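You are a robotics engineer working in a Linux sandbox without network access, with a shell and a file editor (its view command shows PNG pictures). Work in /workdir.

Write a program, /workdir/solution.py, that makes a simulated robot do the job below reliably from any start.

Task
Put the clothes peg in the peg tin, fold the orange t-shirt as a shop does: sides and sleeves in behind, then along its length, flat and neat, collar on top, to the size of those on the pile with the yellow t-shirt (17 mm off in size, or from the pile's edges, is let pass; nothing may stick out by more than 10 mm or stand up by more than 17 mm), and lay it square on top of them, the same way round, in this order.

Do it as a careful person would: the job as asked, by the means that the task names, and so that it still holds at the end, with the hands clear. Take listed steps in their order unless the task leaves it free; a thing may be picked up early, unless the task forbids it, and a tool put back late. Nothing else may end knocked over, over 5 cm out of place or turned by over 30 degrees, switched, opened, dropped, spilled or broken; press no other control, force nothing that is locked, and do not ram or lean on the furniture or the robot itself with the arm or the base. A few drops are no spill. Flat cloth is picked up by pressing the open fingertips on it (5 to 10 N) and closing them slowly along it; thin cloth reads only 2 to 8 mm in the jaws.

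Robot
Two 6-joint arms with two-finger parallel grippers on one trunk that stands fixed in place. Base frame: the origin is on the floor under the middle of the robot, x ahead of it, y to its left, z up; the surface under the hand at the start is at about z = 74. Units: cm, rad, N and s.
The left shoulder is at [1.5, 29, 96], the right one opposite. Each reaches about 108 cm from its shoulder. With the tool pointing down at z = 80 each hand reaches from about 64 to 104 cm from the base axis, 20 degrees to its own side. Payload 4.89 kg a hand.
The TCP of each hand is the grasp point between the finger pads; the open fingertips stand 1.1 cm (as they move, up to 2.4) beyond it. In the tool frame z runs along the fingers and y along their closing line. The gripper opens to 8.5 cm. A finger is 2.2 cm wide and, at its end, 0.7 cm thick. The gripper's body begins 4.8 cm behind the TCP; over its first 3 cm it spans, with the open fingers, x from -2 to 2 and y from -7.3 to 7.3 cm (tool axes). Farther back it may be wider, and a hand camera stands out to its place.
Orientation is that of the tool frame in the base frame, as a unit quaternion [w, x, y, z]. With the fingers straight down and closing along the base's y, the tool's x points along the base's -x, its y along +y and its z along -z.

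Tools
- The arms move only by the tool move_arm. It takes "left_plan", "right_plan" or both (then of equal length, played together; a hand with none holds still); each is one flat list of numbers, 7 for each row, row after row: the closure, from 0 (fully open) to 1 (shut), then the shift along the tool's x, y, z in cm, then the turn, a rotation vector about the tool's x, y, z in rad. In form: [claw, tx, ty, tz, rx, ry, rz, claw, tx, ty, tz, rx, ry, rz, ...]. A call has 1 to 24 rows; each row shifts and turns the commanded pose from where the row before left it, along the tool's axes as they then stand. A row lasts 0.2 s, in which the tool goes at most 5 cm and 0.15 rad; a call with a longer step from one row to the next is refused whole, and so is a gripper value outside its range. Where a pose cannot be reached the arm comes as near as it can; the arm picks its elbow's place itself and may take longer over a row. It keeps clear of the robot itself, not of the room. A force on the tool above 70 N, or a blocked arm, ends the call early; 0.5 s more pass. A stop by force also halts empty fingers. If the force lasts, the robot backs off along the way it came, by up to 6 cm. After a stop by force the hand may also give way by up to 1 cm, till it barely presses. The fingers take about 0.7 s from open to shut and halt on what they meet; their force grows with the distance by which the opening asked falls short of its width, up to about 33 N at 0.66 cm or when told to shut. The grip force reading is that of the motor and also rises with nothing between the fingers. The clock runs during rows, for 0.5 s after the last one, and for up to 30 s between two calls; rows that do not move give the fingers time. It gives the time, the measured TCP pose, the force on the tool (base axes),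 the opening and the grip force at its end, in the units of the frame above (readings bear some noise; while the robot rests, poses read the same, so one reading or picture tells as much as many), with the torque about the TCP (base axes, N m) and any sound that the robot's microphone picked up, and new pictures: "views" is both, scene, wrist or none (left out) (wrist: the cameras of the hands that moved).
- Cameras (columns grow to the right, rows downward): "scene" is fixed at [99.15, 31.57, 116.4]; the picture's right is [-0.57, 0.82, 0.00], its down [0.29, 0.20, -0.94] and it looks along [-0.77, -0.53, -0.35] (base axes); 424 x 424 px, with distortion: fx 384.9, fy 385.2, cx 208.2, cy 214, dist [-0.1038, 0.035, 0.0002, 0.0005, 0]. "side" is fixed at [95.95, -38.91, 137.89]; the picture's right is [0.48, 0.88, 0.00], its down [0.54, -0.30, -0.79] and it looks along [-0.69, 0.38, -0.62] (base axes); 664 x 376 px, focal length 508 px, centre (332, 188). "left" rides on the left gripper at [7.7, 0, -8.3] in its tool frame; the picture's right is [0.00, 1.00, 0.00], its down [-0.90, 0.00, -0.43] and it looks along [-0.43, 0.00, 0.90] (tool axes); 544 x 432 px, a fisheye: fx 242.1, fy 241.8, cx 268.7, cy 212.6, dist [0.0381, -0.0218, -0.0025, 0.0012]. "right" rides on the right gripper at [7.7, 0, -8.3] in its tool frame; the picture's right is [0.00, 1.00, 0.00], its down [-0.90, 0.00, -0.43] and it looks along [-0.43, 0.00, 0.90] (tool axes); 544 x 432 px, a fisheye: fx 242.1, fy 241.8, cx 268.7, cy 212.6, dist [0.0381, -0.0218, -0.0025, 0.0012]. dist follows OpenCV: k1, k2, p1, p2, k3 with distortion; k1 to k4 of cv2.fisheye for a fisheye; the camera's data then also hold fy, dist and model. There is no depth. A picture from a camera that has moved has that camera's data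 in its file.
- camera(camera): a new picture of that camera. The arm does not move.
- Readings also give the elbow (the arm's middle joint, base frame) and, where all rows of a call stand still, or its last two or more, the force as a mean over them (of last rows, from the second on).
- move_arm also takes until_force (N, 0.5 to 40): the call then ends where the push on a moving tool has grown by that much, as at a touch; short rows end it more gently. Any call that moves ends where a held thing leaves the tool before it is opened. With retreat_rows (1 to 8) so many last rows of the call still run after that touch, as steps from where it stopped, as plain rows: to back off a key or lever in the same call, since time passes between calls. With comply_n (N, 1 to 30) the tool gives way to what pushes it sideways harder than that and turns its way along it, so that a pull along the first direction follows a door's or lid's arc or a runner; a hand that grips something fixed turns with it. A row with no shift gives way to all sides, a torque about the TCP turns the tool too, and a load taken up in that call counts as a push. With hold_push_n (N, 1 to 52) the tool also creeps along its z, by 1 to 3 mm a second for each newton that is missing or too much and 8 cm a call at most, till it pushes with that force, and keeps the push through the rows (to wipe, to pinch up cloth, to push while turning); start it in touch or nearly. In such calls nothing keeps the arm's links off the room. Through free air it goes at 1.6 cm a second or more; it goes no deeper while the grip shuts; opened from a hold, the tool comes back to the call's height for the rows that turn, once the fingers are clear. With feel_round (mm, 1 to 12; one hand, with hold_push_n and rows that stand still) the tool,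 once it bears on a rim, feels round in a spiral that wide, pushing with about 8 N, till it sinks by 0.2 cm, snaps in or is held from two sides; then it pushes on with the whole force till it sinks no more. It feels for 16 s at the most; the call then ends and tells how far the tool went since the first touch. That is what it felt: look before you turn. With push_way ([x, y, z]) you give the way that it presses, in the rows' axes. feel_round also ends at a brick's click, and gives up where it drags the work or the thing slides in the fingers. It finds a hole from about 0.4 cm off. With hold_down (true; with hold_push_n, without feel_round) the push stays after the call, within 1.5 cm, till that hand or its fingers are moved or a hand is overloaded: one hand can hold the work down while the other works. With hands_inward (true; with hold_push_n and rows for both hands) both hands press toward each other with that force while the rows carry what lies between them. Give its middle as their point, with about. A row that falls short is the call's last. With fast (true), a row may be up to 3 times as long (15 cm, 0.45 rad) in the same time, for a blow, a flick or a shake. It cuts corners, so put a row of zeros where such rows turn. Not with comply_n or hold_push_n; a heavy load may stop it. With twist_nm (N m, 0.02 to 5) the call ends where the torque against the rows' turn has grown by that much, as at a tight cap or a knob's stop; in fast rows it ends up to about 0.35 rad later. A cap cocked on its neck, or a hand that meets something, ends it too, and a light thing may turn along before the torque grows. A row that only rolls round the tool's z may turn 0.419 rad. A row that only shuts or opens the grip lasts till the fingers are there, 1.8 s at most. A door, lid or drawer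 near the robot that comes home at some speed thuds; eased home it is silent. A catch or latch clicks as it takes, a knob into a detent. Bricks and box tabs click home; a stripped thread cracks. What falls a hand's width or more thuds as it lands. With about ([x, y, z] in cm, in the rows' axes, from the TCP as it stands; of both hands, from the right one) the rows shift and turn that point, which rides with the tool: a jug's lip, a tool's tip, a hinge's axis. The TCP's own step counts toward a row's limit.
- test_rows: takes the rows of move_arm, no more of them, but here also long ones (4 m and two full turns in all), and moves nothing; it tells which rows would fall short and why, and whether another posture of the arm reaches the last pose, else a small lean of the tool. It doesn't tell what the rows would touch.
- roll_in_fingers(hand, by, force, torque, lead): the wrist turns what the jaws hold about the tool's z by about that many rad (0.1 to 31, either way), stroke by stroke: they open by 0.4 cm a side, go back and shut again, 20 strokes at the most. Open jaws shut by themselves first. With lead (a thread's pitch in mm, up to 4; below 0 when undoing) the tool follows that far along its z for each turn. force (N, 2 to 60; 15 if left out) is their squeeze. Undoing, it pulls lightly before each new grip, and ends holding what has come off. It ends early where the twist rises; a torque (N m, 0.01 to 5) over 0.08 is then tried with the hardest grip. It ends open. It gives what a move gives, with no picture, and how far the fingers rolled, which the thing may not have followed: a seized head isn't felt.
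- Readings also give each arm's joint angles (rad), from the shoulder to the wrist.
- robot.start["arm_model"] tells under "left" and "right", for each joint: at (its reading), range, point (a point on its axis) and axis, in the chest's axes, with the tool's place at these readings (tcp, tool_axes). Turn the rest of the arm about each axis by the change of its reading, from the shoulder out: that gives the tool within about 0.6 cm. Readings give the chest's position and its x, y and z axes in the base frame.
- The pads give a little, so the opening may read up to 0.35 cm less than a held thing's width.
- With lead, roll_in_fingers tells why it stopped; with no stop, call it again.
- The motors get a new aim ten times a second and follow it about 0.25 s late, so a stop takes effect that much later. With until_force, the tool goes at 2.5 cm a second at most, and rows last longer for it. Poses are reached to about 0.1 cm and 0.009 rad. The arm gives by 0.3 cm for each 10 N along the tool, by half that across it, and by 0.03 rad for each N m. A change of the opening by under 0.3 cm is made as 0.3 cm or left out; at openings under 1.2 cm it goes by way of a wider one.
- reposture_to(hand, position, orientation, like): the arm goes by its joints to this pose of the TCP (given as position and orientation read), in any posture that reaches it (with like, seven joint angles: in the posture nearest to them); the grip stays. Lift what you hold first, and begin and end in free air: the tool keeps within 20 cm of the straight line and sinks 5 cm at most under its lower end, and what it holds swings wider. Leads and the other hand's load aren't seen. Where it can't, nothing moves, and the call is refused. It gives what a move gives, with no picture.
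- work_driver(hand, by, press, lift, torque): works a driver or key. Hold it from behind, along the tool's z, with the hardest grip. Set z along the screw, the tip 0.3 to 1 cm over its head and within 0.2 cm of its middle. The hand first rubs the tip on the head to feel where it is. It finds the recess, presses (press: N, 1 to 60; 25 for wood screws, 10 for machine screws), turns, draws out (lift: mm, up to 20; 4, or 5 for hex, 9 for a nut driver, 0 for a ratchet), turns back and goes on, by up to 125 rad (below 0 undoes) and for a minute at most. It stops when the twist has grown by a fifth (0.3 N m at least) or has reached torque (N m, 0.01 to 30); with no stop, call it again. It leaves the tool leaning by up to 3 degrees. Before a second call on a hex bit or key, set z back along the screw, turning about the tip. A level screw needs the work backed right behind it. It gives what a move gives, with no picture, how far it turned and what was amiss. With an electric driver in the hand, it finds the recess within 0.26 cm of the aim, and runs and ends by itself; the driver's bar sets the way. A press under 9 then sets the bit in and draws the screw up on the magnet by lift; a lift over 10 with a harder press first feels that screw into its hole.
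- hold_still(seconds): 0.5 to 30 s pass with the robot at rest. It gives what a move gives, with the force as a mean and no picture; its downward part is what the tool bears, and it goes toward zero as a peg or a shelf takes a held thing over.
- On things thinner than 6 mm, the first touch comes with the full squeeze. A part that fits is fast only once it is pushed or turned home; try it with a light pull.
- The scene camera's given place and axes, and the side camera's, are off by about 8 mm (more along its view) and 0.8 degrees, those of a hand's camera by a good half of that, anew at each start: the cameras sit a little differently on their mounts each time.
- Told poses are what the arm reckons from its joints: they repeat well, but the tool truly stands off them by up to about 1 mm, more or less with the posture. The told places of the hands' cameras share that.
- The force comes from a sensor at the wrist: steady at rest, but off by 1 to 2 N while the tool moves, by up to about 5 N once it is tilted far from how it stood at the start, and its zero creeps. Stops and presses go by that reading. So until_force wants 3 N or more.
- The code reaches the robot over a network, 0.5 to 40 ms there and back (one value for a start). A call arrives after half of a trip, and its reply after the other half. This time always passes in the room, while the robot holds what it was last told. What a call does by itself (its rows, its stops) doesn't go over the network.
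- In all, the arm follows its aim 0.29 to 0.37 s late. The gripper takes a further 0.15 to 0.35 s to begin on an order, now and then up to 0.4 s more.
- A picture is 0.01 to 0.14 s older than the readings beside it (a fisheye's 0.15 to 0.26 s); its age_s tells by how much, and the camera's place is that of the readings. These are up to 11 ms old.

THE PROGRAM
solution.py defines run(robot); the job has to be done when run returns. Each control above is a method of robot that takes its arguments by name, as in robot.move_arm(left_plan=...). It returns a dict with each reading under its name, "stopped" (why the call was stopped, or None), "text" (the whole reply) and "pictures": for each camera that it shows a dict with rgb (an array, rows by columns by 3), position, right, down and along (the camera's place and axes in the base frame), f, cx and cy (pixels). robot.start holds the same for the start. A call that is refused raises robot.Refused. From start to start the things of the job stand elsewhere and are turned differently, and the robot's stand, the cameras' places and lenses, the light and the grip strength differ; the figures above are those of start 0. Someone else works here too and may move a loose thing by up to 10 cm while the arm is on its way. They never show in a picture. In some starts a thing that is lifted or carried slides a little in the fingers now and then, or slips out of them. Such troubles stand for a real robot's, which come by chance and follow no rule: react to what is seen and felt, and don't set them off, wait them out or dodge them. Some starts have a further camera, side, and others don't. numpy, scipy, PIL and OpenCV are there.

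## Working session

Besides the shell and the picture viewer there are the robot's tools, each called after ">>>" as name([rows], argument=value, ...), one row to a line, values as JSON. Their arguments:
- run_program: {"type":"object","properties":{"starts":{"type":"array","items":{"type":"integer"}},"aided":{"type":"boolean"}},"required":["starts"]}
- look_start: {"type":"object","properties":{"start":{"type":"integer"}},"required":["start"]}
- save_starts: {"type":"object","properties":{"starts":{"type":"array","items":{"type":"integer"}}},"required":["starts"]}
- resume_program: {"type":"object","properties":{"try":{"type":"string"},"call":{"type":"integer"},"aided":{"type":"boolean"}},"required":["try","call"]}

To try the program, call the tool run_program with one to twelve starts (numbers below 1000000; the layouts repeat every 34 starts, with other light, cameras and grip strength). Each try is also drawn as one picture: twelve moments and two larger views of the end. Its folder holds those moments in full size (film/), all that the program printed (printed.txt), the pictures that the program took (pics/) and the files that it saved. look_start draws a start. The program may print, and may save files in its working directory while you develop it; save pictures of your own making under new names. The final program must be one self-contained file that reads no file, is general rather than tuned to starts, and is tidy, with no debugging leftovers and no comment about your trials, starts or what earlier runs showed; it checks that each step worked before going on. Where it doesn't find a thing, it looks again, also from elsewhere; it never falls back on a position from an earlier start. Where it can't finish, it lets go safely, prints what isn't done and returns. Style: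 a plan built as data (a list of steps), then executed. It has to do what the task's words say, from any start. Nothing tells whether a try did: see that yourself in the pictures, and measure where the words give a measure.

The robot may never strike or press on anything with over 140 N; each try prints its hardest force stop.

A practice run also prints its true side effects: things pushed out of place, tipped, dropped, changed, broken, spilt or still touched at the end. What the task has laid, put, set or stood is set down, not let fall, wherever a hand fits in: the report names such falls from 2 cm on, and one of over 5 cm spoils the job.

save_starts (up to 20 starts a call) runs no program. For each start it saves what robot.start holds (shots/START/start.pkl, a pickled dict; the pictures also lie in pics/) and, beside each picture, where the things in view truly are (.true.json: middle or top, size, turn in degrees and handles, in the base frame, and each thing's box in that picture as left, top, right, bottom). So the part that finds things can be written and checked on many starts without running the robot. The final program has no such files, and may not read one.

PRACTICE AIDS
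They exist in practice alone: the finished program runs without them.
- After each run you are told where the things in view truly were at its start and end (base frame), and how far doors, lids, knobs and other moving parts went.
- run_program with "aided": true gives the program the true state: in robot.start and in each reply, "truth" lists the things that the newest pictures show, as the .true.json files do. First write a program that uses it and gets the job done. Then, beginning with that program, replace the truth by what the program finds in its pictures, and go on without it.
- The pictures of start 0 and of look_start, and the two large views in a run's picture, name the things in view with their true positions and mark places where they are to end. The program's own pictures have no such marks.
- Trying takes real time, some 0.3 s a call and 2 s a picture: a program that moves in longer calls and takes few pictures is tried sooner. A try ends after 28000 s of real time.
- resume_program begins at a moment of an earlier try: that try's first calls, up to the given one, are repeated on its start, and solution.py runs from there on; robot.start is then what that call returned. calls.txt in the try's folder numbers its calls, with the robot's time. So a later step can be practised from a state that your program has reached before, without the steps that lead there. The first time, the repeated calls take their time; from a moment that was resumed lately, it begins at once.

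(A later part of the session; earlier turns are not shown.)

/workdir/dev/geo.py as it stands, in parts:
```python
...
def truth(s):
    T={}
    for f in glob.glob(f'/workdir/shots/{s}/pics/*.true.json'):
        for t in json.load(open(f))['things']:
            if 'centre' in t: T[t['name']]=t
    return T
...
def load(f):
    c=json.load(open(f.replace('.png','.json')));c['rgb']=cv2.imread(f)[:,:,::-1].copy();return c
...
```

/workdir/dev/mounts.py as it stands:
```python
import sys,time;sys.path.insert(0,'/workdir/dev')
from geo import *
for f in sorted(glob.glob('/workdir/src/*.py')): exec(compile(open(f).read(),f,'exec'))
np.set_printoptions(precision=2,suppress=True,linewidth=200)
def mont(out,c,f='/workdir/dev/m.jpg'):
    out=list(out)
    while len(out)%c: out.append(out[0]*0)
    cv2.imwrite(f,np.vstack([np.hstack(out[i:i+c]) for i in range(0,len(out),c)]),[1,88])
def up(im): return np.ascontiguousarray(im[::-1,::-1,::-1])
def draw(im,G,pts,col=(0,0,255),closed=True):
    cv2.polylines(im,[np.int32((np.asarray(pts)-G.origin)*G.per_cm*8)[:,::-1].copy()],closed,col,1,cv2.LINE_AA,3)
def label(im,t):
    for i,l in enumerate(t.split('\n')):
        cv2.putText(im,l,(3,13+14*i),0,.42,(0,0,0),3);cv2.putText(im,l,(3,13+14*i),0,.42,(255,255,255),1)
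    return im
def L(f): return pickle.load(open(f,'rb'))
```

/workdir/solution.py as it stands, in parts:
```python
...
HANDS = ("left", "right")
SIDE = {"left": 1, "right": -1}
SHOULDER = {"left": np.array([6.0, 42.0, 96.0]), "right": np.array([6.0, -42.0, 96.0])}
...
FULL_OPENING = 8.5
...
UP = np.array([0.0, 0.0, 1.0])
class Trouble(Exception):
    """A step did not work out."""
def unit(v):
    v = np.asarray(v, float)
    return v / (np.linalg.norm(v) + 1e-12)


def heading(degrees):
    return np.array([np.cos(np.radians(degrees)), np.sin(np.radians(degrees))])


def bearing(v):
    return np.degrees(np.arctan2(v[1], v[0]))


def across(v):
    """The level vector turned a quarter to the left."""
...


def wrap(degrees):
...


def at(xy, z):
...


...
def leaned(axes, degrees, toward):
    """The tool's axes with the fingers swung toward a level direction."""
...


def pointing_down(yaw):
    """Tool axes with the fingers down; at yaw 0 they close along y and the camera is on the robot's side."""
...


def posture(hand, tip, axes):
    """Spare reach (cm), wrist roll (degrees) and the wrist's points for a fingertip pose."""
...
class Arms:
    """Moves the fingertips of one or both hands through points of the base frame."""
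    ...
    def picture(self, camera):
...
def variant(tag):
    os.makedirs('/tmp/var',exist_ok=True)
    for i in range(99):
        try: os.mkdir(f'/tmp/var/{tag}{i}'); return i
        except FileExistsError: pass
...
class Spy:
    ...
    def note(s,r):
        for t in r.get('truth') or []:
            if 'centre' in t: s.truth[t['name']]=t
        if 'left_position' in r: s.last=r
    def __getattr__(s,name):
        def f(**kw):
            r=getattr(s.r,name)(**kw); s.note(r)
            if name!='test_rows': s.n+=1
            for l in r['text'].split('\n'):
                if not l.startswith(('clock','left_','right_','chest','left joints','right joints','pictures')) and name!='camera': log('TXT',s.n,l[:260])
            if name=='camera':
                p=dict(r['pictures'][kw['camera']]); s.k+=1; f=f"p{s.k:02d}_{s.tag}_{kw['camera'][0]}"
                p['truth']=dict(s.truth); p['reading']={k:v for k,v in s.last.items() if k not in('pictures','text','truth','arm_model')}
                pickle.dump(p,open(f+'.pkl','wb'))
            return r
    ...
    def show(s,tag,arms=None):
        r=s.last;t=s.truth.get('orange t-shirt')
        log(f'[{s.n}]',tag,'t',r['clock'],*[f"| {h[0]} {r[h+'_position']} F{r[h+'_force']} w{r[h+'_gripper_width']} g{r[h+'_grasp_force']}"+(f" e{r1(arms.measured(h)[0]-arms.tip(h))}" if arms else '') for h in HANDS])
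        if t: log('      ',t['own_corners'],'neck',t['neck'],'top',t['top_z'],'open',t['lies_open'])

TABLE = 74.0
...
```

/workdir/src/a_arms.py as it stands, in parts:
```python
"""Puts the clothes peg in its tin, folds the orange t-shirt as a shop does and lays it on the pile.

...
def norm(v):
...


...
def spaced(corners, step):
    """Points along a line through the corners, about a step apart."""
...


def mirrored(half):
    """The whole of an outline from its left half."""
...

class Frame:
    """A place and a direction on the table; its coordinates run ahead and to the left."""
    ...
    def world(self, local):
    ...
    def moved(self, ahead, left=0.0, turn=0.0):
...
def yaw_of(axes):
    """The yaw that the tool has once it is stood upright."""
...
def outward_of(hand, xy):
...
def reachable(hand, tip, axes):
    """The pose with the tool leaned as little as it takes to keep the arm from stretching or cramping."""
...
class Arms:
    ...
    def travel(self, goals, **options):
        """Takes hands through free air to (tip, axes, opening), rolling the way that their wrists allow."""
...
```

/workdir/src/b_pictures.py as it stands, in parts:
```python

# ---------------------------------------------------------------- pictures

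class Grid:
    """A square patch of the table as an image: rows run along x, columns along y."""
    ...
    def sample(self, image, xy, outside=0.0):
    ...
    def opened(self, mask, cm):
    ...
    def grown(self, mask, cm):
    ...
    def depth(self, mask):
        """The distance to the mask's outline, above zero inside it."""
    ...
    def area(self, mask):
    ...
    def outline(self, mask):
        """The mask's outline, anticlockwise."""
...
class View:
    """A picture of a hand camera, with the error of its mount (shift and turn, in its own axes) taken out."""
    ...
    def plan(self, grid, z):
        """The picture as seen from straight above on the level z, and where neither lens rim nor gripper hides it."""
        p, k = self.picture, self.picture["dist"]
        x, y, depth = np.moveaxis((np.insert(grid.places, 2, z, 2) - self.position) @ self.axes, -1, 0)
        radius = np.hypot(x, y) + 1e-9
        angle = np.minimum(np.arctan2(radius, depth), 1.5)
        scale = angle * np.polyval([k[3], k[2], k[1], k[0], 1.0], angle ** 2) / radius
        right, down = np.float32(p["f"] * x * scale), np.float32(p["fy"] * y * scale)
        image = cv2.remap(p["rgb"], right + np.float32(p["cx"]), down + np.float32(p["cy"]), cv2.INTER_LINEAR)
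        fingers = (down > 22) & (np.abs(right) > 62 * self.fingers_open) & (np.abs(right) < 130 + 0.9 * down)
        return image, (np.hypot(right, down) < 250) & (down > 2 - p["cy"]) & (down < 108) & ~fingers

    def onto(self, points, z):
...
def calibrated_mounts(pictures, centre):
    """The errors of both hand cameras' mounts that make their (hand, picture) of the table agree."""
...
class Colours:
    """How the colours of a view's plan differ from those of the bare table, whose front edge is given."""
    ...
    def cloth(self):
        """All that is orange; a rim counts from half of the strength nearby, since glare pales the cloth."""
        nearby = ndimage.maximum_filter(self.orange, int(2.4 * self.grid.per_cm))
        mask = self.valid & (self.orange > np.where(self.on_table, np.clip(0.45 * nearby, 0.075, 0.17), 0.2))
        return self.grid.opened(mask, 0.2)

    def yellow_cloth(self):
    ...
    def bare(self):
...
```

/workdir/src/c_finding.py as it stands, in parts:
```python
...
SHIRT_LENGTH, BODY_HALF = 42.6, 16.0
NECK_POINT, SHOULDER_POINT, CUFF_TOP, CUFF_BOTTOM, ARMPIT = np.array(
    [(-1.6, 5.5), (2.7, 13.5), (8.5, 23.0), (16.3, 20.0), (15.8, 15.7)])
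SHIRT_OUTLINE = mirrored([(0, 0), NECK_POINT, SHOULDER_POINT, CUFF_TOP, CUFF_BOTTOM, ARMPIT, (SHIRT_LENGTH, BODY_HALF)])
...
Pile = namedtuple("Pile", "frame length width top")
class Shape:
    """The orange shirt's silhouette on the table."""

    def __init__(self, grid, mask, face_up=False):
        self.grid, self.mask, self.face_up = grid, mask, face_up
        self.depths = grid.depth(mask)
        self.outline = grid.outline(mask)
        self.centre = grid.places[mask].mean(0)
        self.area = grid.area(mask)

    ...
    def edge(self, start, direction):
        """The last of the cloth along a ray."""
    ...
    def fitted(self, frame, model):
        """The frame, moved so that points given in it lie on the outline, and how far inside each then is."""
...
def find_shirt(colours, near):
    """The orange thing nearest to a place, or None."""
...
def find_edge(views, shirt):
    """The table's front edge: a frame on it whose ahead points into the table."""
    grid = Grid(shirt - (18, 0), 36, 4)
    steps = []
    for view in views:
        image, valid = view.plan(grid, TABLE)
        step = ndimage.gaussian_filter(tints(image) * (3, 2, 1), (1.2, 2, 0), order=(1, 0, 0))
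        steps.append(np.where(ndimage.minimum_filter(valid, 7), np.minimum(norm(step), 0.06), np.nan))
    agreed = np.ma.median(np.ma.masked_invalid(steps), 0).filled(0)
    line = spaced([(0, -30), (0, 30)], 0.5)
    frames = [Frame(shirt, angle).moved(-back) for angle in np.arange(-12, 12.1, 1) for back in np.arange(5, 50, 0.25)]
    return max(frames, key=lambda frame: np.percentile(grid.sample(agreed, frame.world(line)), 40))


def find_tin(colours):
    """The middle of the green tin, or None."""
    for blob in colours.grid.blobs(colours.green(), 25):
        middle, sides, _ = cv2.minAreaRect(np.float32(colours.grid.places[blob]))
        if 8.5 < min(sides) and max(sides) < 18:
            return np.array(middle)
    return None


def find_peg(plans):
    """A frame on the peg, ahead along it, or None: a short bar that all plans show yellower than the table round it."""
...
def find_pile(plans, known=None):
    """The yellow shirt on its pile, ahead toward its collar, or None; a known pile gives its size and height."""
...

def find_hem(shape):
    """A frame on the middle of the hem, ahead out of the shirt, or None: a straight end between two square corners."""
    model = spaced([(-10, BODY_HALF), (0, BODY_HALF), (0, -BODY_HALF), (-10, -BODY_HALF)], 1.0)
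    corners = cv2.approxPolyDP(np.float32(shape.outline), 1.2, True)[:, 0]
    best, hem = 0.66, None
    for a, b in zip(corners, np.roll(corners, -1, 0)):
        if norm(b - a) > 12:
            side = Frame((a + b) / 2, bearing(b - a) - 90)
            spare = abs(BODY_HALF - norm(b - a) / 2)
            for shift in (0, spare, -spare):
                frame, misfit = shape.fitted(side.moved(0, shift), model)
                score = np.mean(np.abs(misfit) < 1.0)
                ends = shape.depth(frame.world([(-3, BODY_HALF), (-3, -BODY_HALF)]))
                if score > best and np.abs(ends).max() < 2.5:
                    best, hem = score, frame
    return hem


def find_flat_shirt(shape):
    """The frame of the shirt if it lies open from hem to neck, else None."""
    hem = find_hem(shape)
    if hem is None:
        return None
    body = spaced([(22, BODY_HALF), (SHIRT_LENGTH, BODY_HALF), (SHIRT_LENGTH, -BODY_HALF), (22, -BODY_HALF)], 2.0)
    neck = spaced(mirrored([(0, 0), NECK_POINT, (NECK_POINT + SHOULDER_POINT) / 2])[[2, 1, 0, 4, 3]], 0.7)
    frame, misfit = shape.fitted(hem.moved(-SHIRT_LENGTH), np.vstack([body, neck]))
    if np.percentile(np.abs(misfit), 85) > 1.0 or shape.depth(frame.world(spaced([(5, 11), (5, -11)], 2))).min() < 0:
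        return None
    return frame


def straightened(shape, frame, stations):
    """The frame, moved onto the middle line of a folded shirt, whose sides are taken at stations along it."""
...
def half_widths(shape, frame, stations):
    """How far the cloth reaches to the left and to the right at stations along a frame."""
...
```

View /workdir/dev/m.jpg

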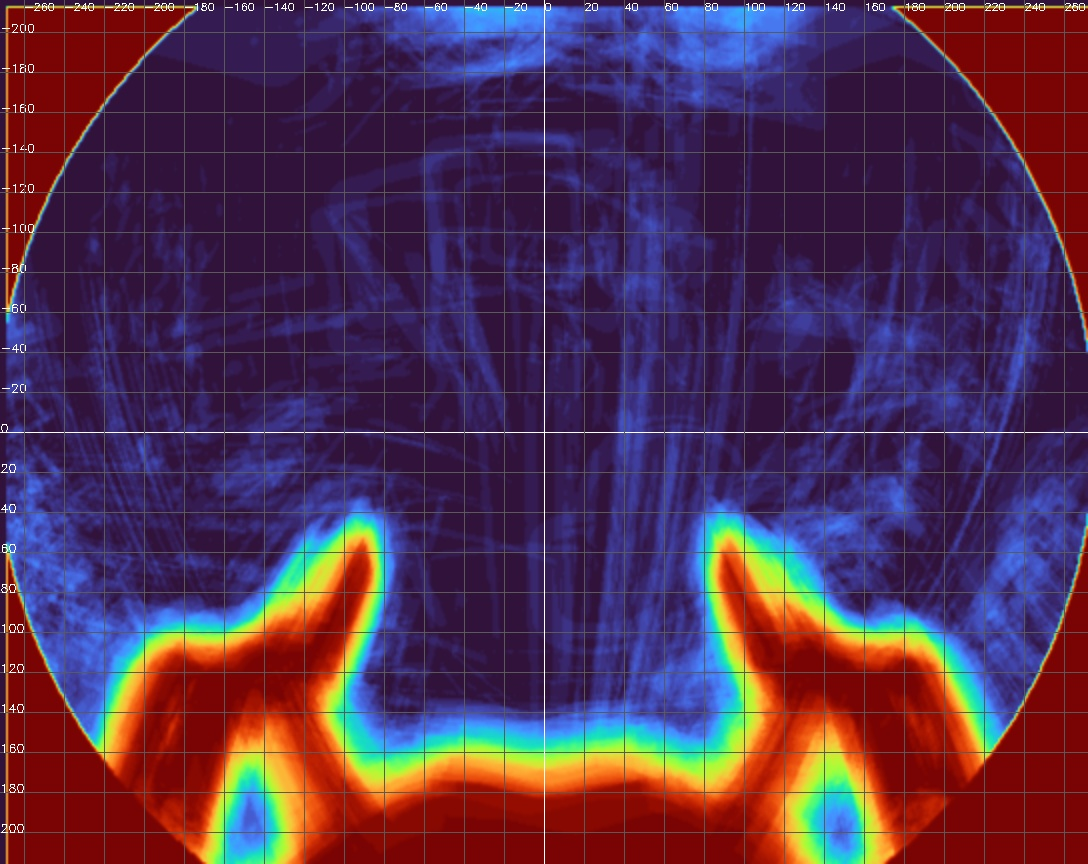

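```bash
cd /workdir; python3 - <<'E'
import re
p='src/b_pictures.py';s=open(p).read()
s=s.replace('''        fingers = (down > 22) & (np.abs(right) > 62 * self.fingers_open) & (np.abs(right) < 130 + 0.9 * down)
        return image, (np.hypot(right, down) < 250) & (down > 2 - p["cy"]) & (down < 108) & ~fingers
''','''        fingers = (down > 28) & (np.abs(right) > 73) if self.fingers_open else down > 15
        return image, (np.hypot(right, down) < 262) & (down > 2 - p["cy"]) & (down < 135) & ~fingers
''')
s=s.replace('''        """All that is orange; a rim counts from half of the strength nearby, since glare pales the cloth."""
        nearby = ndimage.maximum_filter(self.orange, int(2.4 * self.grid.per_cm))
        mask = self.valid & (self.orange > np.where(self.on_table, np.clip(0.45 * nearby, 0.075, 0.17), 0.2))
        return self.grid.opened(mask, 0.2)
''','''        """All that is orange, even where glare pales it; its blurred rim counts from half of the strength nearby."""
        faint = self.valid & (self.orange > np.where(self.on_table, 0.065, 0.2))
        nearby = ndimage.maximum_filter(self.orange, int(1.6 * self.grid.per_cm))
        rim = self.grid.grown(self.grid.opened(~faint, 0.6), 0.5)
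        return self.grid.opened(faint & ~(rim & (self.orange < 0.45 * nearby)), 0.2)
''')
open(p,'w').write(s)
p='src/c_finding.py';s=open(p).read()
a=s.index('    agreed = np.ma.median');b=s.index('def find_tin')
s=s[:a]+'''    steps = np.ma.masked_invalid(steps)
    agreed = steps.sum(0).filled(0) / np.maximum(steps.count(0), 4)
    line = spaced([(0, -30), (0, 30)], 0.5)
    frames = [Frame(shirt, angle).moved(-back) for angle in np.arange(-12, 12.1, 1) for back in np.arange(5, 50, 0.25)]
    strengths = np.percentile(grid.sample(agreed, np.array([frame.world(line) for frame in frames])), 35, axis=1)
    backs = np.array([frame.local(shirt)[0] for frame in frames])
    nearest = backs[strengths > 0.6 * strengths.max()].min()
    return frames[np.argmax(strengths * (backs < nearest + 2.5))]


'''+s[b:]
a=s.index('def find_hem');b=s.index('def find_flat_shirt')
s=s[:a]+'''def find_hem(shape):
    """A frame on the middle of the hem, ahead out of the shirt, or None: a straight end between two square corners."""
    model = spaced([(-10, BODY_HALF), (0, BODY_HALF), (0, -BODY_HALF), (-10, -BODY_HALF)], 1.0)
    corners = cv2.approxPolyDP(np.float32(shape.outline), 1.2, True)[:, 0]
    best, hem = 0.55, None
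    for a, b in zip(corners, np.roll(corners, -1, 0)):
        if norm(b - a) > 12:
            side = Frame((a + b) / 2, bearing(b - a) - 90)
            spare = abs(BODY_HALF - norm(b - a) / 2)
            for shift in (0, spare, -spare):
                frame, misfit = shape.fitted(side.moved(0, shift), model)
                close = np.exp(-(misfit / 2.0) ** 2)
                score = min(close[:8].mean(), close[-8:].mean()) * close[8:-8].mean()
                if score > best:
                    best, hem = score, frame
    return hem


'''+s[b:]
open(p,'w').write(s)
E
cat > src/d_handling.py <<'E'


# ---------------------------------------------------------------- handling cloth

HELD = 0.1   # the least opening that tells of cloth in the jaws

# One fingertip stands on the cloth at the anchor; the other comes from outward of it and sweeps the cloth's end up to it.
Bite = namedtuple("Bite", "anchor outward axes")


def bite(hand, anchor, outward, yaw=None, inward=(0.0, 0.0)):
    """The easiest way to pinch with level fingertips that close as nearly along outward as the arm's reach lets them.

    It prefers the given yaw, and the fingers point toward inward by at least that slant, to leave room for the other hand."""
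    options = []
    for swerve, flip, lean in itertools.product(range(-48, 49, 8), (90, -90), range(-32, 61, 4)):
        turn = bearing(outward) + flip + swerve
        axes = leaned(pointing_down(turn), lean, heading(turn))
        if axes[:2, 2] @ unit(inward) < norm(inward):
            continue
        spare, roll, radius = posture(hand, at(anchor + outward, TABLE + 3.5), axes)
        if spare >= 1.8 and abs(roll) < 155 and radius > 30:
            away = 0 if yaw is None else abs(wrap(turn - yaw))
            options.append((abs(lean) + 1.5 * abs(swerve) + 0.1 * abs(roll) + 0.3 * away, axes))
    if not options:
        raise Trouble(f"the {hand} hand cannot pinch at {np.round(anchor)}")
    return Bite(anchor, outward, min(options, key=lambda option: option[0])[1])


def pinch(arms, bites, opening, thickness=0.2, push=4.5):
    """Presses the open fingertips on the cloth, closes them along it and checks that they hold it."""
    spots, sweeps = {}, {}
    for hand, (anchor, outward, axes) in bites.items():
        sweeps[hand] = axes[:2, 1] * np.sign(axes[:2, 1] @ outward)
        slant = norm(axes[:2, 2])
        spots[hand] = at(anchor + sweeps[hand] * opening / 2 + unit(axes[:2, 2]) * min(0.8, 3 * slant),
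                         TABLE + thickness + 1.1 * slant)
    arms.travel({hand: (*reachable(hand, spots[hand] + 8 * UP, bites[hand].axes), opening) for hand in bites})
    arms.move({hand: [(spots[hand] + 3.5 * UP, bites[hand].axes)] for hand in bites}, rest=1)
    unloaded = {hand: arms.force(hand)[2] for hand in bites}
    arms.move({hand: [(spots[hand] - 0.1 * UP,)] for hand in bites}, step=0.5, until_force=6)
    for _ in range(16):
        felt = {hand: arms.force(hand)[2] - unloaded[hand] for hand in bites}
        if all(abs(force - push) < 1.8 for force in felt.values()):
            break
        arms.move({hand: [(arms.tip(hand) + UP * (-0.25 if force < 1 else min((force - push) / 28, 0.5)),)]
                   for hand, force in felt.items()}, rest=1)
    rise = 0.02 * opening + 0.006 * opening ** 2   # the fingertips reach farther as they close
    widths = [*np.linspace(opening, 1.3, max(2, round(opening / 0.8)))[1:], 0.0]
    arms.move({hand: [(arms.tip(hand) + (1 - width / opening) * at(-sweeps[hand] * (opening - 0.3) / 2, rise), None, width)
                      for width in widths] for hand in bites}, rest=3)
    check_held(arms, bites)


def check_held(arms, hands):
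    for hand in hands:
        if arms.width(hand) < HELD:
            raise Trouble(f"the {hand} hand does not hold the cloth")


def let_go(arms, brushes, opening=2.6):
    """Opens the fingers and takes them away, first by a brush that lays the pinched end of the cloth down."""
    starts = {hand: arms.tip(hand) + UP * abs(arms.axes(hand)[2, 1]) * opening / 2 for hand in brushes}
    arms.move({hand: [(starts[hand], None, opening)] for hand in brushes})
    arms.move({hand: [reachable(hand, starts[hand] + brush + rise * UP, arms.axes(hand)) for rise in (0, 7)]
               for hand, brush in brushes.items()}, step=3)


class Span:
    """Both hands as they hold the cloth: the two ends of a level bar, which is moved by a frame on its middle."""

    def __init__(self, arms, inward=0):
        left, right = (arms.tip(hand)[:2] for hand in HANDS)
        self.arms, self.inward = arms, inward
        self.frame = Frame((left + right) / 2, bearing(left - right) - 90)
        self.half = norm(left - right) / 2
        self.yaws = {hand: yaw_of(arms.axes(hand)) - self.frame.angle for hand in HANDS}

    def pose(self, hand, frame, z):
        axes = leaned(pointing_down(self.yaws[hand] + frame.angle), self.inward, -SIDE[hand] * frame.left)
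        return reachable(hand, at(frame.world((0, SIDE[hand] * self.half)), z), axes)

    def move(self, stations, **options):
        """Goes through a list of (frame, height)."""
        self.arms.move({hand: [self.pose(hand, *station) for station in stations] for hand in HANDS}, **options)
        self.frame, self.z = stations[-1]
        check_held(self.arms, HANDS)

    def tauten(self, most, pull=1.2):
        """Takes the hands apart till the cloth between them pulls, or to a half spacing of most."""
        def tension():
            self.move([(self.frame, self.z)], rest=2)
            return (self.arms.force("right") - self.arms.force("left"))[:2] @ self.frame.left / 2

        slack = tension()
        while self.half < most:
            self.half += 0.3
            if tension() - slack > pull:
                break
E
cat > src/e_table.py <<'E'


# ---------------------------------------------------------------- the work table

class Bench:
    """The arms with their cameras, and what they have found out about the table."""

    def __init__(self, robot):
        self.arms = Arms(robot)
        self.mounts = {hand: np.zeros(6) for hand in HANDS}
        self.shirt = np.mean([self.arms.tip(hand)[:2] for hand in HANDS], 0)   # where it was last seen or laid
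        self.edge = Frame(self.shirt - (22, 0), 0)
        self.peg = self.tin = self.pile = None
        self.axis = None                                                       # the shirt's frame, once it lies flat
        self.area = self.free = None

    def view(self, hand):
        return View(self.arms.picture(hand), self.mounts[hand], self.arms.width(hand) > FULL_OPENING - 0.5)

    def colours(self, view, grid, z):
        return Colours(view, self.edge, grid, z)

    def parked(self, hand, target):
        """A pose off to the hand's own side, out of the other's way and view."""
        y = SIDE[hand] * max(SIDE[hand] * target[1] + 42, 8)
        return reachable(hand, at((np.clip(target[0] - 10, 48, 62), y), TABLE + 30), pointing_down(-15 * SIDE[hand]))

    def look(self, hand, target, height=48, yaw=0, opening=FULL_OPENING, park=True):
        """A view from so high over the target, or from as near to that as the arm gets."""
        outward = outward_of(hand, target)
        for back in sorted(range(-30, 70, 3), key=abs):
            axes = leaned(pointing_down(yaw), np.degrees(np.arctan2(back, height)), outward)
            tip = at(target - back * outward, TABLE + height) - axes @ CAMERA
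            spare, roll, radius = posture(hand, tip, axes)
            if spare > 1.8 and radius > 33 and abs(roll) < 165:
                break
        else:
            raise Trouble(f"the {hand} camera does not get over {np.round(target)}")
        goals = {hand: (tip, axes, opening)}
        if park:
            goals[OTHER[hand]] = self.parked(OTHER[hand], target)
        self.arms.travel(goals, rest=1)
        return self.view(hand)

    def nearer_hand(self, xy):
        return min(HANDS, key=lambda hand: norm(xy - SHOULDER[hand][:2]))

    def search(self, finder, near, what, height=48, hand=None):
        """What a finder makes of a view near a place; where it finds nothing, it gets views from elsewhere."""
        for offset, yaw in (((0, 0), 0), ((0, 0), 70), ((0, 16), 0), ((0, -16), 0), ((14, 0), 0), ((-10, 0), -70)):
            target = near + offset
            found = finder(self.look(hand or self.nearer_hand(target), target, height, yaw))
            if found is not None:
                return found
            height, hand = 48, None
        raise Trouble(f"the {what} is not to be seen")

    def see_shirt(self, z=TABLE + 0.4):
        """The whole of the shirt's silhouette."""
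        def finder(view):
            colours = self.colours(view, Grid(self.shirt, 40, 5), z)
            shape = find_shirt(colours, self.shirt)
            if shape is not None:
                self.shirt = shape.centre
                self.note_free(view)
                if not (colours.grid.grown(shape.mask, 0.6) & ~colours.valid).any():
                    return shape
            return None

        return self.search(finder, self.shirt, "orange shirt", 50, "right")

    def see_pile(self):
        def finder(view):
            return find_pile([self.colours(view, Grid(self.pile.frame.origin, 32, 6), self.pile.top - 0.8)], self.pile)

        self.pile = self.search(finder, self.pile.frame.origin, "pile", 42)

    def note_free(self, view):
        """Brings the map of the bare table top up to date where a view shows it."""
        colours = self.colours(view, self.area, TABLE)
        seen = colours.valid & colours.on_table & (norm(self.area.places - view.position[:2]) < 1.25 * (view.position[2] - TABLE))
        shirt = find_shirt(colours, self.shirt)
        taken = self.area.opened(~colours.bare(), 0.5)
        if shirt is not None:
            taken &= ~self.area.grown(shirt.mask, 2)
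        self.free[seen] = ~taken[seen]

    def room_for(self, footprint, grips, angles, edge_gap, margin=3.0):
        """The frame in which a footprint lies best on the bare table, with the (hand, point) grips in easy reach."""
        clearance = self.area.depth(self.free | (self.edge.local(self.area.places)[..., 0] < 1))
        origins = self.edge.world(np.reshape(np.stack(np.meshgrid(np.arange(-8, 30, 1.0), np.arange(-44, 30, 1.5)), -1), (-1, 2)))
        options = []
        for angle in angles:
            turn = Frame((0, 0), self.edge.angle + angle)
            points = origins[:, None] + turn.world(footprint)
            cost = 4 * np.maximum(0, margin - self.area.sample(clearance, points).min(1)) ** 2
            cost += 2 * (self.edge.local(points)[..., 0].min(1) - edge_gap) ** 2 + 0.004 * (angle - angles[0]) ** 2
            for hand, point in grips:
                distance = norm(origins + turn.world(point) - SHOULDER[hand][:2])
                cost += 0.002 * np.maximum(0, distance - 70) ** 2 + 0.15 * np.maximum(0, distance - 92) ** 2
            options.append((cost.min(), Frame(origins[cost.argmin()], turn.angle)))
        return min(options, key=lambda option: option[0])[1]
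E
cat > src/f_steps.py <<'E'


# ---------------------------------------------------------------- the steps

def survey(bench):
    """Looks the table over with both hand cameras, sets them right against each other and finds the things."""
    def shirt_in(view):
        shape = find_shirt(bench.colours(view, Grid(bench.shirt, 60, 2), TABLE + 3), bench.shirt)
        return shape and shape.centre

    found = [centre for centre in (shirt_in(bench.view(hand)) for hand in HANDS) if centre is not None]
    bench.shirt = min(found, key=lambda centre: norm(centre - bench.shirt)) if found else bench.search(shirt_in, bench.shirt, "orange shirt")
    stations = [("left", (6, 22), 48, 0), ("left", (0, 6), 34, -100), ("left", (2, -2), 44, 60),
                ("right", (-2, 0), 46, 85), ("right", (14, -16), 48, 0), ("right", (0, -12), 32, -90)]
    pictures = [(hand, bench.look(hand, bench.shirt + offset, height, yaw).picture) for hand, offset, height, yaw in stations]
    bench.mounts = calibrated_mounts(pictures, bench.shirt)
    views = [View(picture, bench.mounts[hand]) for hand, picture in pictures]
    bench.shirt = next(centre for centre in (*map(shirt_in, views[3:]), bench.shirt) if centre is not None)
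    bench.edge = find_edge(views, bench.shirt)
    bench.area = Grid(bench.edge.world((25, -5)), 70, 2)
    bench.free = np.zeros((bench.area.size,) * 2, bool)
    for view in views[:5]:
        bench.note_free(view)

    def sought(finder, z, what):
        grid = Grid(bench.edge.world((25, 15)), 42, 5)
        found = finder([bench.colours(view, grid, z) for view in views[:4]])
        if found is None:
            found = bench.search(lambda view: finder([bench.colours(view, grid, z)]), bench.edge.world((20, 22)), what)
        return found

    bench.pile = sought(find_pile, TABLE + 3.4, "pile")
    bench.tin = sought(lambda plans: next((tin for tin in map(find_tin, plans) if tin is not None), None), TABLE + 3, "peg tin")
    bench.peg = sought(find_peg, TABLE + 1, "clothes peg")


def see_tin(bench, view):
    return find_tin(bench.colours(view, Grid(bench.tin, 24, 5), TABLE + 3.5))


def peg_is_in_tin(bench):
    def finder(view):
        tin = see_tin(bench, view)
        if tin is None:
            return None
        bench.tin = tin
        colours = bench.colours(view, Grid(tin, 6, 6), TABLE + 1.4)
        wood = (colours.red > -0.2) & (colours.yellow > -0.05) & (norm(colours.grid.places - tin) < 4.6)
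        return colours.grid.area(colours.grid.opened(wood, 0.2)) > 3

    return bench.search(finder, bench.tin, "peg tin", 28)


def take_peg(bench):
    arms = bench.arms

    def finder(view):
        return find_peg([bench.colours(view, Grid(bench.peg.origin, 26, 6), TABLE + 1)])

    bench.peg = bench.search(finder, bench.peg.origin, "clothes peg", 32, "left")
    for _ in range(4):
        hand = "left" if norm(bench.peg.origin - SHOULDER["left"][:2]) < 88 else "right"
        yaw = (bench.peg.angle + 110) % 180 - 110
        arms.travel({hand: (*reachable(hand, at(bench.peg.origin, TABLE + 11), pointing_down(yaw)), 4.4),
                     OTHER[hand]: bench.parked(OTHER[hand], bench.peg.origin)}, rest=1)
        aimed, seen = bench.peg, finder(View(arms.picture(hand), bench.mounts[hand]))
        bench.peg = seen or bench.search(finder, aimed.origin, "clothes peg", 32)
        if seen and norm(seen.origin - aimed.origin) < 1.5:
            break
    axes = pointing_down(yaw + (bench.peg.angle - yaw + 90) % 180 - 90)
    arms.move({hand: [reachable(hand, at(bench.peg.origin, TABLE + 3), axes)]})
    arms.move({hand: [(at(bench.peg.origin, TABLE + 0.35),)]}, until_force=8)
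    arms.move({hand: [(None, None, 0.0)]})
    arms.move({hand: [(arms.tip(hand) + 11 * UP,)]})
    if not 0.9 < arms.width(hand) < 2.4:
        raise Trouble("the peg is not in the jaws")
    return hand


def put_peg_in_tin(bench):
    arms = bench.arms
    if peg_is_in_tin(bench):
        return
    hand = take_peg(bench)
    for _ in range(4):
        aimed = bench.tin
        view = bench.look(hand, aimed, 27, -15 * SIDE[hand], None, park=False)
        seen = see_tin(bench, view)
        if seen is None:
            seen = see_tin(bench, bench.look(hand, aimed, 45, 0, None, park=False))
        if seen is None:
            raise Trouble("the peg tin is not to be seen")
        bench.tin = seen
        if norm(seen - aimed) < 2.5:
            break
    arms.move({hand: [reachable(hand, at(bench.tin, z), arms.axes(hand)) for z in (TABLE + 8, TABLE + 4.5)]})
    arms.move({hand: [(at(bench.tin, TABLE + 0.85),)]}, until_force=5)
    arms.move({hand: [(None, None, 3.4)]})
    arms.move({hand: [(arms.tip(hand) + 10 * UP,)]})
    if not peg_is_in_tin(bench):
        raise Trouble("the peg does not lie in the tin")


def loose_end(shape):
    """A bite at the corner of the cloth that sticks out farthest, along its more open side."""
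    rays = shape.outline - shape.centre
    corner = np.argmax(norm(rays) + 0.15 * rays @ heading(-60))
    tip = shape.outline[corner]
    sides = []
    for way in (1, -1):
        run = np.roll(shape.outline, -corner, 0)[::way]
        near, far = (run[np.argmax(norm(run - tip) * (np.arange(len(run)) > 0) > cm)] for cm in (4, 6.5))
        along = unit(near - tip)
        sides.append((norm(far - shape.centre), tip + 4.0 * along + 1.9 * way * across(along), -along))
    return max(sides, key=lambda side: side[0])[1:]


def stretch_out(bench, shape):
    """Draws the shirt out by a loose end, takes the end that trails, and lays it down taut over the table's edge."""
    arms = bench.arms
    line = bench.room_for(mirrored([(-4, 0), (-4, 13), (10, 14), (25, 12), (45, 4)]), [("left", (0, 7)), ("right", (43, 0))],
                          (-90, -80, -70), 2)
    anchor, outward = loose_end(shape)
    pinch(arms, {"right": bite("right", anchor, outward, -40)}, 4.2)
    axes = pointing_down(line.angle)
    arms.move({"right": [reachable("right", at(anchor, TABLE + 24), arms.axes("right")),
                         reachable("right", at(line.origin, TABLE + 50), axes)]}, rest=3)
    arms.move({"right": [reachable("right", at(line.world((ahead, 0)), TABLE + height), axes)
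                         for ahead, height in ((0, 43), (21.5, 23), (43, 3.5))]})
    check_held(arms, ["right"])
    view = bench.look("left", line.world((-3, 3)), 40, line.angle, park=False)
    trail = find_shirt(bench.colours(view, Grid(line.origin, 26, 6), TABLE + 0.8), line.world((8, 0)))
    if trail is None:
        raise Trouble("the trailing end of the shirt is not to be seen")
    local = line.local(trail.outline)
    end = trail.outline[np.argmin(local[:, 0] + np.maximum(0, 4 - local[:, 1]) * 2)]
    pinch(arms, {"left": bite("left", end + 2.0 * line.ahead - 2.1 * line.left, line.left, line.angle)}, 4.2)

    lay = bench.room_for(mirrored([(0, 0), (0, 17), (16, 17), (30, 18), (34, 24), (40, 24)]),
                         [(hand, (38.5, 22 * SIDE[hand])) for hand in HANDS], (0, 5, -5, 10), -4)
    span = Span(arms)
    span.half = min(span.half, 20.4)
    span.move([(span.frame, TABLE + 22), (lay.moved(8), TABLE + 38), (lay, TABLE + 38)])
    span.tauten(21.8)
    span.move([(lay, TABLE + 30), (lay.moved(13), TABLE + 26), (lay.moved(38.5), TABLE + 1.5)])
    let_go(arms, {hand: np.zeros(3) for hand in HANDS}, 4.2)
    bench.shirt = lay.world((24, 0))


HEM_EASE = 0.8
HEM_PATH = ((-3, 45.5), (-3, 39), (33, 6), (39.3, 0.7))


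def lay_by_hem(bench, shape, hem):
    """Lifts the shirt by both corners of its hem and lays it away from the robot."""
    arms = bench.arms
    bites = {}
    for way in (1, -1):
        side = hem.local(shape.edge(hem.world((-4, 0)), way * hem.left))[1] - way * 1.4
        anchor = shape.edge(hem.world((-8, side)), hem.ahead) - 2.2 * hem.ahead
        hand = "left" if way * hem.left[1] > 0 else "right"
        bites[hand] = bite(hand, anchor, hem.ahead, bearing(-way * hem.left))
    lay = bench.room_for(spaced(SHIRT_OUTLINE, 4), [(hand, (ahead, SIDE[hand] * aside)) for hand in HANDS
                                                    for ahead, aside in ((43, 15), (42, 5.5), (2, 5.5))],
                         (0, 8, -8, 16, -16, 24, 32, 40), 2.5)
    pinch(arms, bites, 3.2)
    span = Span(arms)
    hang = lay.moved(HEM_PATH[0][0])
    span.move([(Frame(span.frame.origin - 4 * hem.ahead, span.frame.angle), TABLE + 8), (hang.moved(14), TABLE + 31),
               (hang.moved(4), TABLE + 45.5), (hang, TABLE + 45.5)])
    span.tauten(BODY_HALF + 1)
    span.half -= HEM_EASE
    span.move([(lay.moved(ahead), TABLE + height) for ahead, height in HEM_PATH], rest=1)
    let_go(arms, {hand: at(3 * lay.ahead, 0) for hand in HANDS})
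    bench.shirt = lay.world((21, 0))


def sleeve_end(shape, axis, way):
    """How far from the shirt's middle line a sleeve reaches, and the station of the middle of its end."""
    local = axis.local(shape.outline)
    local = local[local[:, 0] < 22]
    reach = (way * local[:, 1]).max()
    return reach, np.mean(np.percentile(local[way * local[:, 1] > reach - 3.3, 0], (0, 100)))


def cuff_bite(hand, shape, axis, way):
    """A bite at the middle of a cuff."""
    _, station = sleeve_end(shape, axis, way)
    ends = [shape.edge(axis.world((station + shift, 0)), way * axis.left) for shift in (-1.5, 0, 1.5)]
    slope = np.clip(way * (ends[0] - ends[2]) @ axis.left / 3, -0.2, 0.5)
    outward = unit(way * axis.left + slope * axis.ahead)
    return bite(hand, ends[1] - 2.0 * outward, outward, axis.angle)


def smooth_sleeves(bench, shape, axis):
    """Draws both sleeves out to the sides till the chest is flat."""
    arms = bench.arms
    pinch(arms, {hand: cuff_bite(hand, shape, axis, SIDE[hand]) for hand in HANDS}, 2.8, 0.4)
    span = Span(arms)
    chest = axis.moved(11.7)
    span.move([(span.frame, TABLE + 3)])
    span.half = max(span.half, 17.8)
    span.move([(chest, TABLE + 3)])
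    span.tauten(20.8, 0.9)
    span.half -= 0.3
    span.move([(chest, TABLE + 0.7)])
    let_go(arms, {hand: at(2.5 * SIDE[hand] * axis.left, 0) for hand in HANDS})


def spread_shirt(bench):
    """Brings the shirt to lie flat and face down, with its hem away from the robot."""
    smoothed = 0
    for _ in range(8):
        shape = bench.see_shirt()
        axis, hem = find_flat_shirt(shape), find_hem(shape)
        if axis is not None and abs(axis.angle) < 60 and not shape.face_up:
            if smoothed == 2 or min(sleeve_end(shape, axis, way)[0] for way in (1, -1)) > SLEEVE_OUT:
                bench.axis = axis
                return
            smooth_sleeves(bench, shape, axis)
            smoothed += 1
        elif hem is not None:
            lay_by_hem(bench, shape, hem)
        else:
            stretch_out(bench, shape)
    raise Trouble("the shirt does not lie flat")


SLEEVE_OUT = 22.2
CREASE = ((0, 8.6), (14, 8.8), (SHIRT_LENGTH, 7.7))


def fold_over(arms, hand, grip, crease, slack=0.3):
    """Pinches the cloth and lays it over a crease, given as a frame along it."""
    along, aside = crease.local(grip.anchor)
    way = np.sign(aside)
    pinch(arms, {hand: grip}, 2.8)
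    yaw = yaw_of(grip.axes)
    mirror = yaw + (2 * (crease.angle - yaw) + 90) % 180 - 90
    arc = [reachable(hand, at(crease.world((along, aside * np.cos(angle))), TABLE + 0.6 + 0.7 * abs(aside) * np.sin(angle)),
                     pointing_down(yaw if angle < 1.5 else mirror)) for angle in np.radians([35, 65, 95, 125, 155])]
    end = reachable(hand, at(crease.world((along, way * slack - aside)), TABLE + 1.0), pointing_down(mirror))
    arms.move({hand: arc + [end]}, step=3, rest=1)
    check_held(arms, [hand])
    let_go(arms, {hand: at(-2.5 * way * crease.left, 0)})


def refitted(shape, axis, parts):
    return shape.fitted(axis, np.vstack([spaced(part, 1.0) for part in parts]))[0]


def fold_sides(bench):
    """Folds the sides in by the hem's corners, then the sleeves by their cuffs."""
    arms = bench.arms

    def crease(way, a, b):
        a, b = (bench.axis.world((s, way * half)) for s, half in (a, b))
        return Frame(a, bearing(b - a))

    def handiest(anchor):
        hand = bench.nearer_hand(anchor)
        arms.travel({OTHER[hand]: bench.parked(OTHER[hand], bench.axis.world((20, 0)))})
        return hand

    shape = bench.see_shirt()
    axis = bench.axis
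    for way in (1, -1):
        side = shape.edge(axis.world((SHIRT_LENGTH - 2.5, 0)), way * axis.left) - 2.0 * way * axis.left
        anchor = shape.edge(side - 8 * axis.ahead, axis.ahead) - 1.6 * axis.ahead
        hand = handiest(anchor)
        fold_over(arms, hand, bite(hand, anchor, way * axis.left, axis.angle), crease(way, *CREASE[1:]))
    for way in (1, -1):
        shape = bench.see_shirt()
        bench.axis = refitted(shape, bench.axis, [mirrored([(0, 0), NECK_POINT])[[1, 0, 2]], [(SHIRT_LENGTH, 6), (SHIRT_LENGTH, -6)],
                                                  *([(33, w * 8.3), (41, w * 8.0)] for w in (1, -1))])
        hand = handiest(bench.axis.world((12, way * 20)))
        fold_over(arms, hand, cuff_bite(hand, shape, bench.axis, way), crease(way, *CREASE[:2]))


HEM_BITE, HEM_SHORT, PACKET_BITE = 1.5, 2.0, 3.5


def fold_length(bench):
    """Takes the hem in both hands and lays it over to the collar."""
    arms = bench.arms
    shape = bench.see_shirt(TABLE + 0.9)
    axis = straightened(shape, bench.axis, (7, 10, 13, 16, 30, 34, 38))
    axis = axis.moved(axis.local(shape.outline)[:, 0].min() - NECK_POINT[0])
    aside = half_widths(shape, axis, [SHIRT_LENGTH - 2.5]).mean() - 2.4
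    bites = {hand: bite(hand, shape.edge(axis.world((30, SIDE[hand] * aside)), axis.ahead) - HEM_BITE * axis.ahead, axis.ahead,
                        inward=-0.32 * SIDE[hand] * axis.left) for hand in HANDS}
    pinch(arms, bites, HEM_BITE + 1.2, 0.3)
    span = Span(arms, 20)
    span.half = norm(bites["left"].anchor - bites["right"].anchor) / 2 + 0.2
    start, end = axis.local(span.frame.origin)[0], HEM_SHORT + HEM_BITE
    middle, radius = (start + end) / 2, (start - end) / 2
    span.move([(axis.moved(middle + radius * np.cos(angle)), TABLE + 1.5 + 0.6 * radius * np.sin(angle))
               for angle in np.radians([30, 60, 90, 120, 150])] + [(axis.moved(end), TABLE + 1.8)], step=3.5, rest=1)
    let_go(arms, {hand: at(-2.5 * axis.ahead, 0) for hand in HANDS})
    bench.axis, bench.shirt = axis, axis.world((10, 0))


def lay_on_pile(bench):
    """Lifts the packet by its fold and lays it on the pile toward the robot, which turns it face up."""
    arms = bench.arms
    bench.see_pile()
    shape = bench.see_shirt(TABLE + 1.1)
    axis = straightened(shape, bench.axis, (6, 9, 12, 15, 18))
    fold = np.mean([axis.local(shape.edge(axis.world((10, aside)), axis.ahead))[0] for aside in (-5, 0, 5)])
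    length = fold - axis.local(shape.outline)[:, 0].min()
    grip = axis.moved(fold - PACKET_BITE)
    pinch(arms, {hand: bite(hand, grip.world((0, 6.5 * SIDE[hand])), axis.ahead, inward=-0.17 * SIDE[hand] * axis.left)
                 for hand in HANDS}, PACKET_BITE + 1.5, 0.4)
    span = Span(arms, 12)
    span.half = 6.65
    span.move([(grip.moved(-1.5), TABLE + 7), (grip.moved(-10.5), TABLE + 18), (grip.moved(-13.5), TABLE + 22),
               (grip.moved(-11.5), TABLE + 27)], step=3.5)
    pile, top = bench.pile.frame, bench.pile.top
    span.move([(pile.moved(length / 2 + 0.5), top + 23.3)], step=4)
    span.move([(pile.moved(length / 2 - 2), top + 18.8), (pile.moved(PACKET_BITE + 3.2 - length / 2), top + 3.8),
               (pile.moved(PACKET_BITE - length / 2), top + 1.1)], step=3, rest=1)
    let_go(arms, {hand: at(-3.5 * pile.ahead, 0.3) for hand in HANDS})
    bench.shirt = pile.origin


PLAN = [survey, put_peg_in_tin, spread_shirt, fold_sides, fold_length, lay_on_pile]


def run(robot):
    bench = Bench(robot)
    for step in PLAN:
        step(bench)
E
cat > dev/tail.py <<'E'

# ================= dev harness
import os, pickle, time, sys, traceback
LOG=open('log.txt','a',buffering=1)
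def log(*a): print(*a,file=LOG)
def variant(tag):
    os.makedirs('/tmp/var',exist_ok=True)
    for i in range(99):
        try: os.mkdir(f'/tmp/var/{tag}{i}'); return i
        except FileExistsError: pass
def r1(x,n=1): return np.round(np.asarray(x,float),n).tolist()
def fmt(x):
    if isinstance(x,Frame): return f'F({r1(x.origin)},{x.angle:.1f})'
    if isinstance(x,Pile): return f'P({fmt(x.frame)},{r1(x[1:])})'
    if isinstance(x,Shape): return f'S({r1(x.centre)},{x.area:.0f}{",UP" if x.face_up else ""})'
    if isinstance(x,Bite): return f'B({r1(x.anchor)},out{bearing(x.outward):.0f},yaw{yaw_of(x.axes):.0f},lean{np.degrees(np.arccos(-x.axes[2,2])):.0f})'
    if isinstance(x,np.ndarray): return str(r1(x,2)) if x.size<13 else ''
    if isinstance(x,dict): return '{'+' '.join(f'{k[0]}:{fmt(v)}' for k,v in x.items())+'}'
    if isinstance(x,(tuple,list)): return '('+' '.join(map(fmt,x))+')' if len(x)<5 else ''
    if isinstance(x,(float,np.floating)): return f'{x:.2f}'
    if isinstance(x,(str,int,bool,np.bool_,type(None))): return str(x)
    return ''
class Spy:
    def __init__(s,r): s.r=r; s.start=r.start; s.Refused=r.Refused; s.n=0; s.last=r.start; s.truth={}; s.note(r.start); s.k=0; s.stack=[]; s.bench=None
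    def note(s,r):
        for t in r.get('truth') or []:
            if 'centre' in t: s.truth[t['name']]=t
        if 'left_position' in r: s.last=r
    def __getattr__(s,name):
        def f(**kw):
            r=getattr(s.r,name)(**kw); s.note(r)
            if name!='test_rows': s.n+=1
            for l in r['text'].split('\n'):
                if l and not l.startswith(('clock','left_','right_','chest','left joints','right joints','pictures','stops so far')) and name!='camera': log('TXT',s.n,l[:200])
            if name=='camera':
                p=dict(r['pictures'][kw['camera']]); s.k+=1; tag='-'.join(x[:11] for x in s.stack[:2]); f=f"p{s.k:02d}_{tag}_{kw['camera'][0]}"
                p['truth']=dict(s.truth); p['reading']={k:v for k,v in s.last.items() if k not in('pictures','text','truth','arm_model')}
                b=s.bench;p['mount']=b.mounts.get(kw['camera']);p['edge']=(b.edge.origin,b.edge.angle);p['shirt']=b.shirt;p['axis']=b.axis and (b.axis.origin,b.axis.angle)
                p['rgb']=cv2.imencode('.png',p['rgb'])[1];pickle.dump(p,open(f+'.pkl','wb'));log('  '*len(s.stack),'pic',f)
            return r
        return f
    def show(s):
        r=s.last;t=s.truth.get('orange t-shirt')
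        return ' '.join(f"{h[0]}:z{r[h+'_position'][2]-2.4:.1f} w{r[h+'_gripper_width']}" for h in HANDS)+(f" T{t['own_corners']} n{t['neck']} top{t['top_z']} o{t['lies_open']}".replace(', ',',') if t else '')
SPY=None
def traced(f,quiet=False):
    def g(*a,**k):
        if not quiet: log('  '*len(SPY.stack)+f'[{SPY.n}] {SPY.last["clock"]}s',f.__name__,*[x for x in map(fmt,a) if x]);SPY.stack.append(f.__name__)
        try: r=f(*a,**k)
        except Trouble as e: log('  '*len(SPY.stack),'TROUBLE in',f.__name__,e);raise
        finally:
            if not quiet: SPY.stack.pop()
        if quiet: log('  '*len(SPY.stack),f.__name__,'->',fmt(r))
        elif f.__name__ in('pinch','let_go'): log('  '*len(SPY.stack),'   ',SPY.show())
        elif f.__name__=='tauten': log('  '*len(SPY.stack),'    half',round(a[0].half,2))
        return r
    g.__name__=f.__name__;g.__doc__=f.__doc__;return g
def trace(robot):
    global SPY
    SPY=Spy(robot);G=globals()
    if G.get('_traced'): return SPY
    G['_traced']=1
    for n in LOUD:
        if n in G: G[n]=traced(G[n])
    for n in QUIET:
        if n in G: G[n]=traced(G[n],True)
    Span.tauten=traced(Span.tauten);Bench.room_for=traced(Bench.room_for,True);Bench.see_shirt=traced(Bench.see_shirt,True)
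    init=Bench.__init__
    def init2(s,r): init(s,r);SPY.bench=s
    Bench.__init__=init2
    return SPY
LOUD='survey put_peg_in_tin take_peg spread_shirt stretch_out lay_by_hem swap_hem smooth_sleeves fold_sides fold_over fold_length lay_on_pile pinch let_go recover inspect'.split()
QUIET='calibrated_mounts find_edge find_tin find_peg find_pile find_flat_shirt peg_is_in_tin loose_end straightened refitted sleeve_end'.split()
def snapshot(b):
    pickle.dump({k:((v.origin,v.angle) if isinstance(v,Frame) else ((v.frame.origin,v.frame.angle),*v[1:]) if isinstance(v,Pile) else v) for k,v in vars(b).items() if k not in('arms','area')}|{'area':b.area and (b.area.origin+70)},open(f'state{SPY.n:03d}.st','wb'))
def restore(b,f):
    for k,v in pickle.load(open(f,'rb')).items():
        setattr(b,k,v if v is None else Frame(*v) if k in('edge','peg','axis') else Pile(Frame(*v[0]),*v[1:]) if k=='pile' else Grid(v,70,2) if k=='area' else v)
def endlook(b):
    SPY.stack=['end'];c=b.pile.frame;h=b.nearer_hand(c.origin);b.look(h,c.origin,42,0);b.look(h,c.origin,30,-90*SIDE[h]);log(SPY.show());log(SPY.truth.get('orange t-shirt'))
E
cat > dev/x1.py <<'E'
VAR=[dict(HEM_EASE=e,CREASE=c) for c in (((0,8.6),(14,8.8),(42.6,7.7)),((0,7.8),(14,8.5),(42.6,7.7))) for e in (.5,.8,1.1)]
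def run(robot):
    k=variant('x1_');V=VAR[k%len(VAR)];globals().update(V);log('variant',k,V,time.time());print('variant',k)
    b=Bench(trace(robot))
    try:
        for s in PLAN: globals()[s.__name__](b);snapshot(b)
        endlook(b)
    except Exception as e: log(traceback.format_exc());print('FAILED',repr(e))
    log(time.time())
E
cat > dev/mk.sh <<'E'
cd /workdir; cat src/*.py dev/tail.py "$@" > solution.py; python3 -m py_compile solution.py
E
sh dev/mk.sh dev/x1.py
python3 - <<'E'
exec(open('dev/mounts.py').read())
for s in (238,102,374,306):
    P,m=L(f'/tmp/cal{s}.pkl');V=[View(p,m[h]) for h,p in P];t=time.time()
    e=find_edge(V[:6],np.array([54,-20.]));print(s,'edge',e.origin,e.angle,round(time.time()-t,1));t=time.time()
    G=Grid((54,-20),25,5)
    for k in (1,3,5,7):
        sh=find_shirt(Colours(V[k],e,G,74.4),np.array([54,-20]));print('   ',loose_end(sh))
out=[];e=Frame((37,-20),0)
for f in sorted(glob.glob('/tmp/v/*/p02*pkl'))[:6]+sorted(glob.glob('/tmp/v/*/p03*pkl'))[:6]+sorted(glob.glob('runs/007*/p*hemlay_r.pkl')):
    v=View(L(f),np.zeros(6));G=Grid((60,-32),29,5);c=Colours(v,e,G,74.4);sh=find_shirt(c,np.array([60,-32]));im=v.plan(G,74.4)[0].copy();draw(im,G,sh.outline,(0,255,0))
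    h=find_hem(sh);fl=find_flat_shirt(sh)
    if h: draw(im,G,h.world([(-10,16),(0,16),(0,-16),(-10,-16)]),(255,0,255),False)
    if fl:
        draw(im,G,fl.world(SHIRT_OUTLINE))
        for w in (1,-1):
            b=cuff_bite('right',sh,fl,w);draw(im,G,[b.anchor,b.anchor+2.8*b.outward],(0,0,0))
    out.append(label(up(im),fl and str(np.round([sleeve_end(sh,fl,w)[0] for w in(1,-1)],1)) or ''))
mont(out,6)
E
```

```text
238 edge [ 37.75 -20.  ] 0.0 0.8
    (array([ 61.55, -26.64]), array([-0.58, -0.82]))
    (array([ 61.35, -26.44]), array([-0.58, -0.82]))
    (array([ 61.18, -26.41]), array([-0.54, -0.84]))
    (array([ 61.55, -26.64]), array([-0.58, -0.82]))
102 edge [ 37.5 -20. ] 0.0 0.5
    (array([ 61.55, -26.24]), array([-0.58, -0.82]))
    (array([ 61.35, -26.24]), array([-0.58, -0.82]))
    (array([ 61.15, -26.24]), array([-0.58, -0.82]))
    (array([ 61.35, -26.44]), array([-0.58, -0.82]))
374 edge [ 37.75 -20.  ] 0.0 0.5
    (array([ 61.52, -26.47]), array([-0.61, -0.79]))
    (array([ 61.35, -26.24]), array([-0.58, -0.82]))
    (array([ 60.98, -26.41]), array([-0.54, -0.84]))
    (array([ 61.35, -26.44]), array([-0.58, -0.82]))
306 edge [ 37.75 -20.  ] 0.0 0.5
    (array([ 61.68, -26.26]), array([-0.6, -0.8]))
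    (array([ 61.58, -25.81]), array([-0.54, -0.84]))
    (array([ 61.35, -26.24]), array([-0.58, -0.82]))
    (array([ 61.58, -26.01]), array([-0.54, -0.84]))
```

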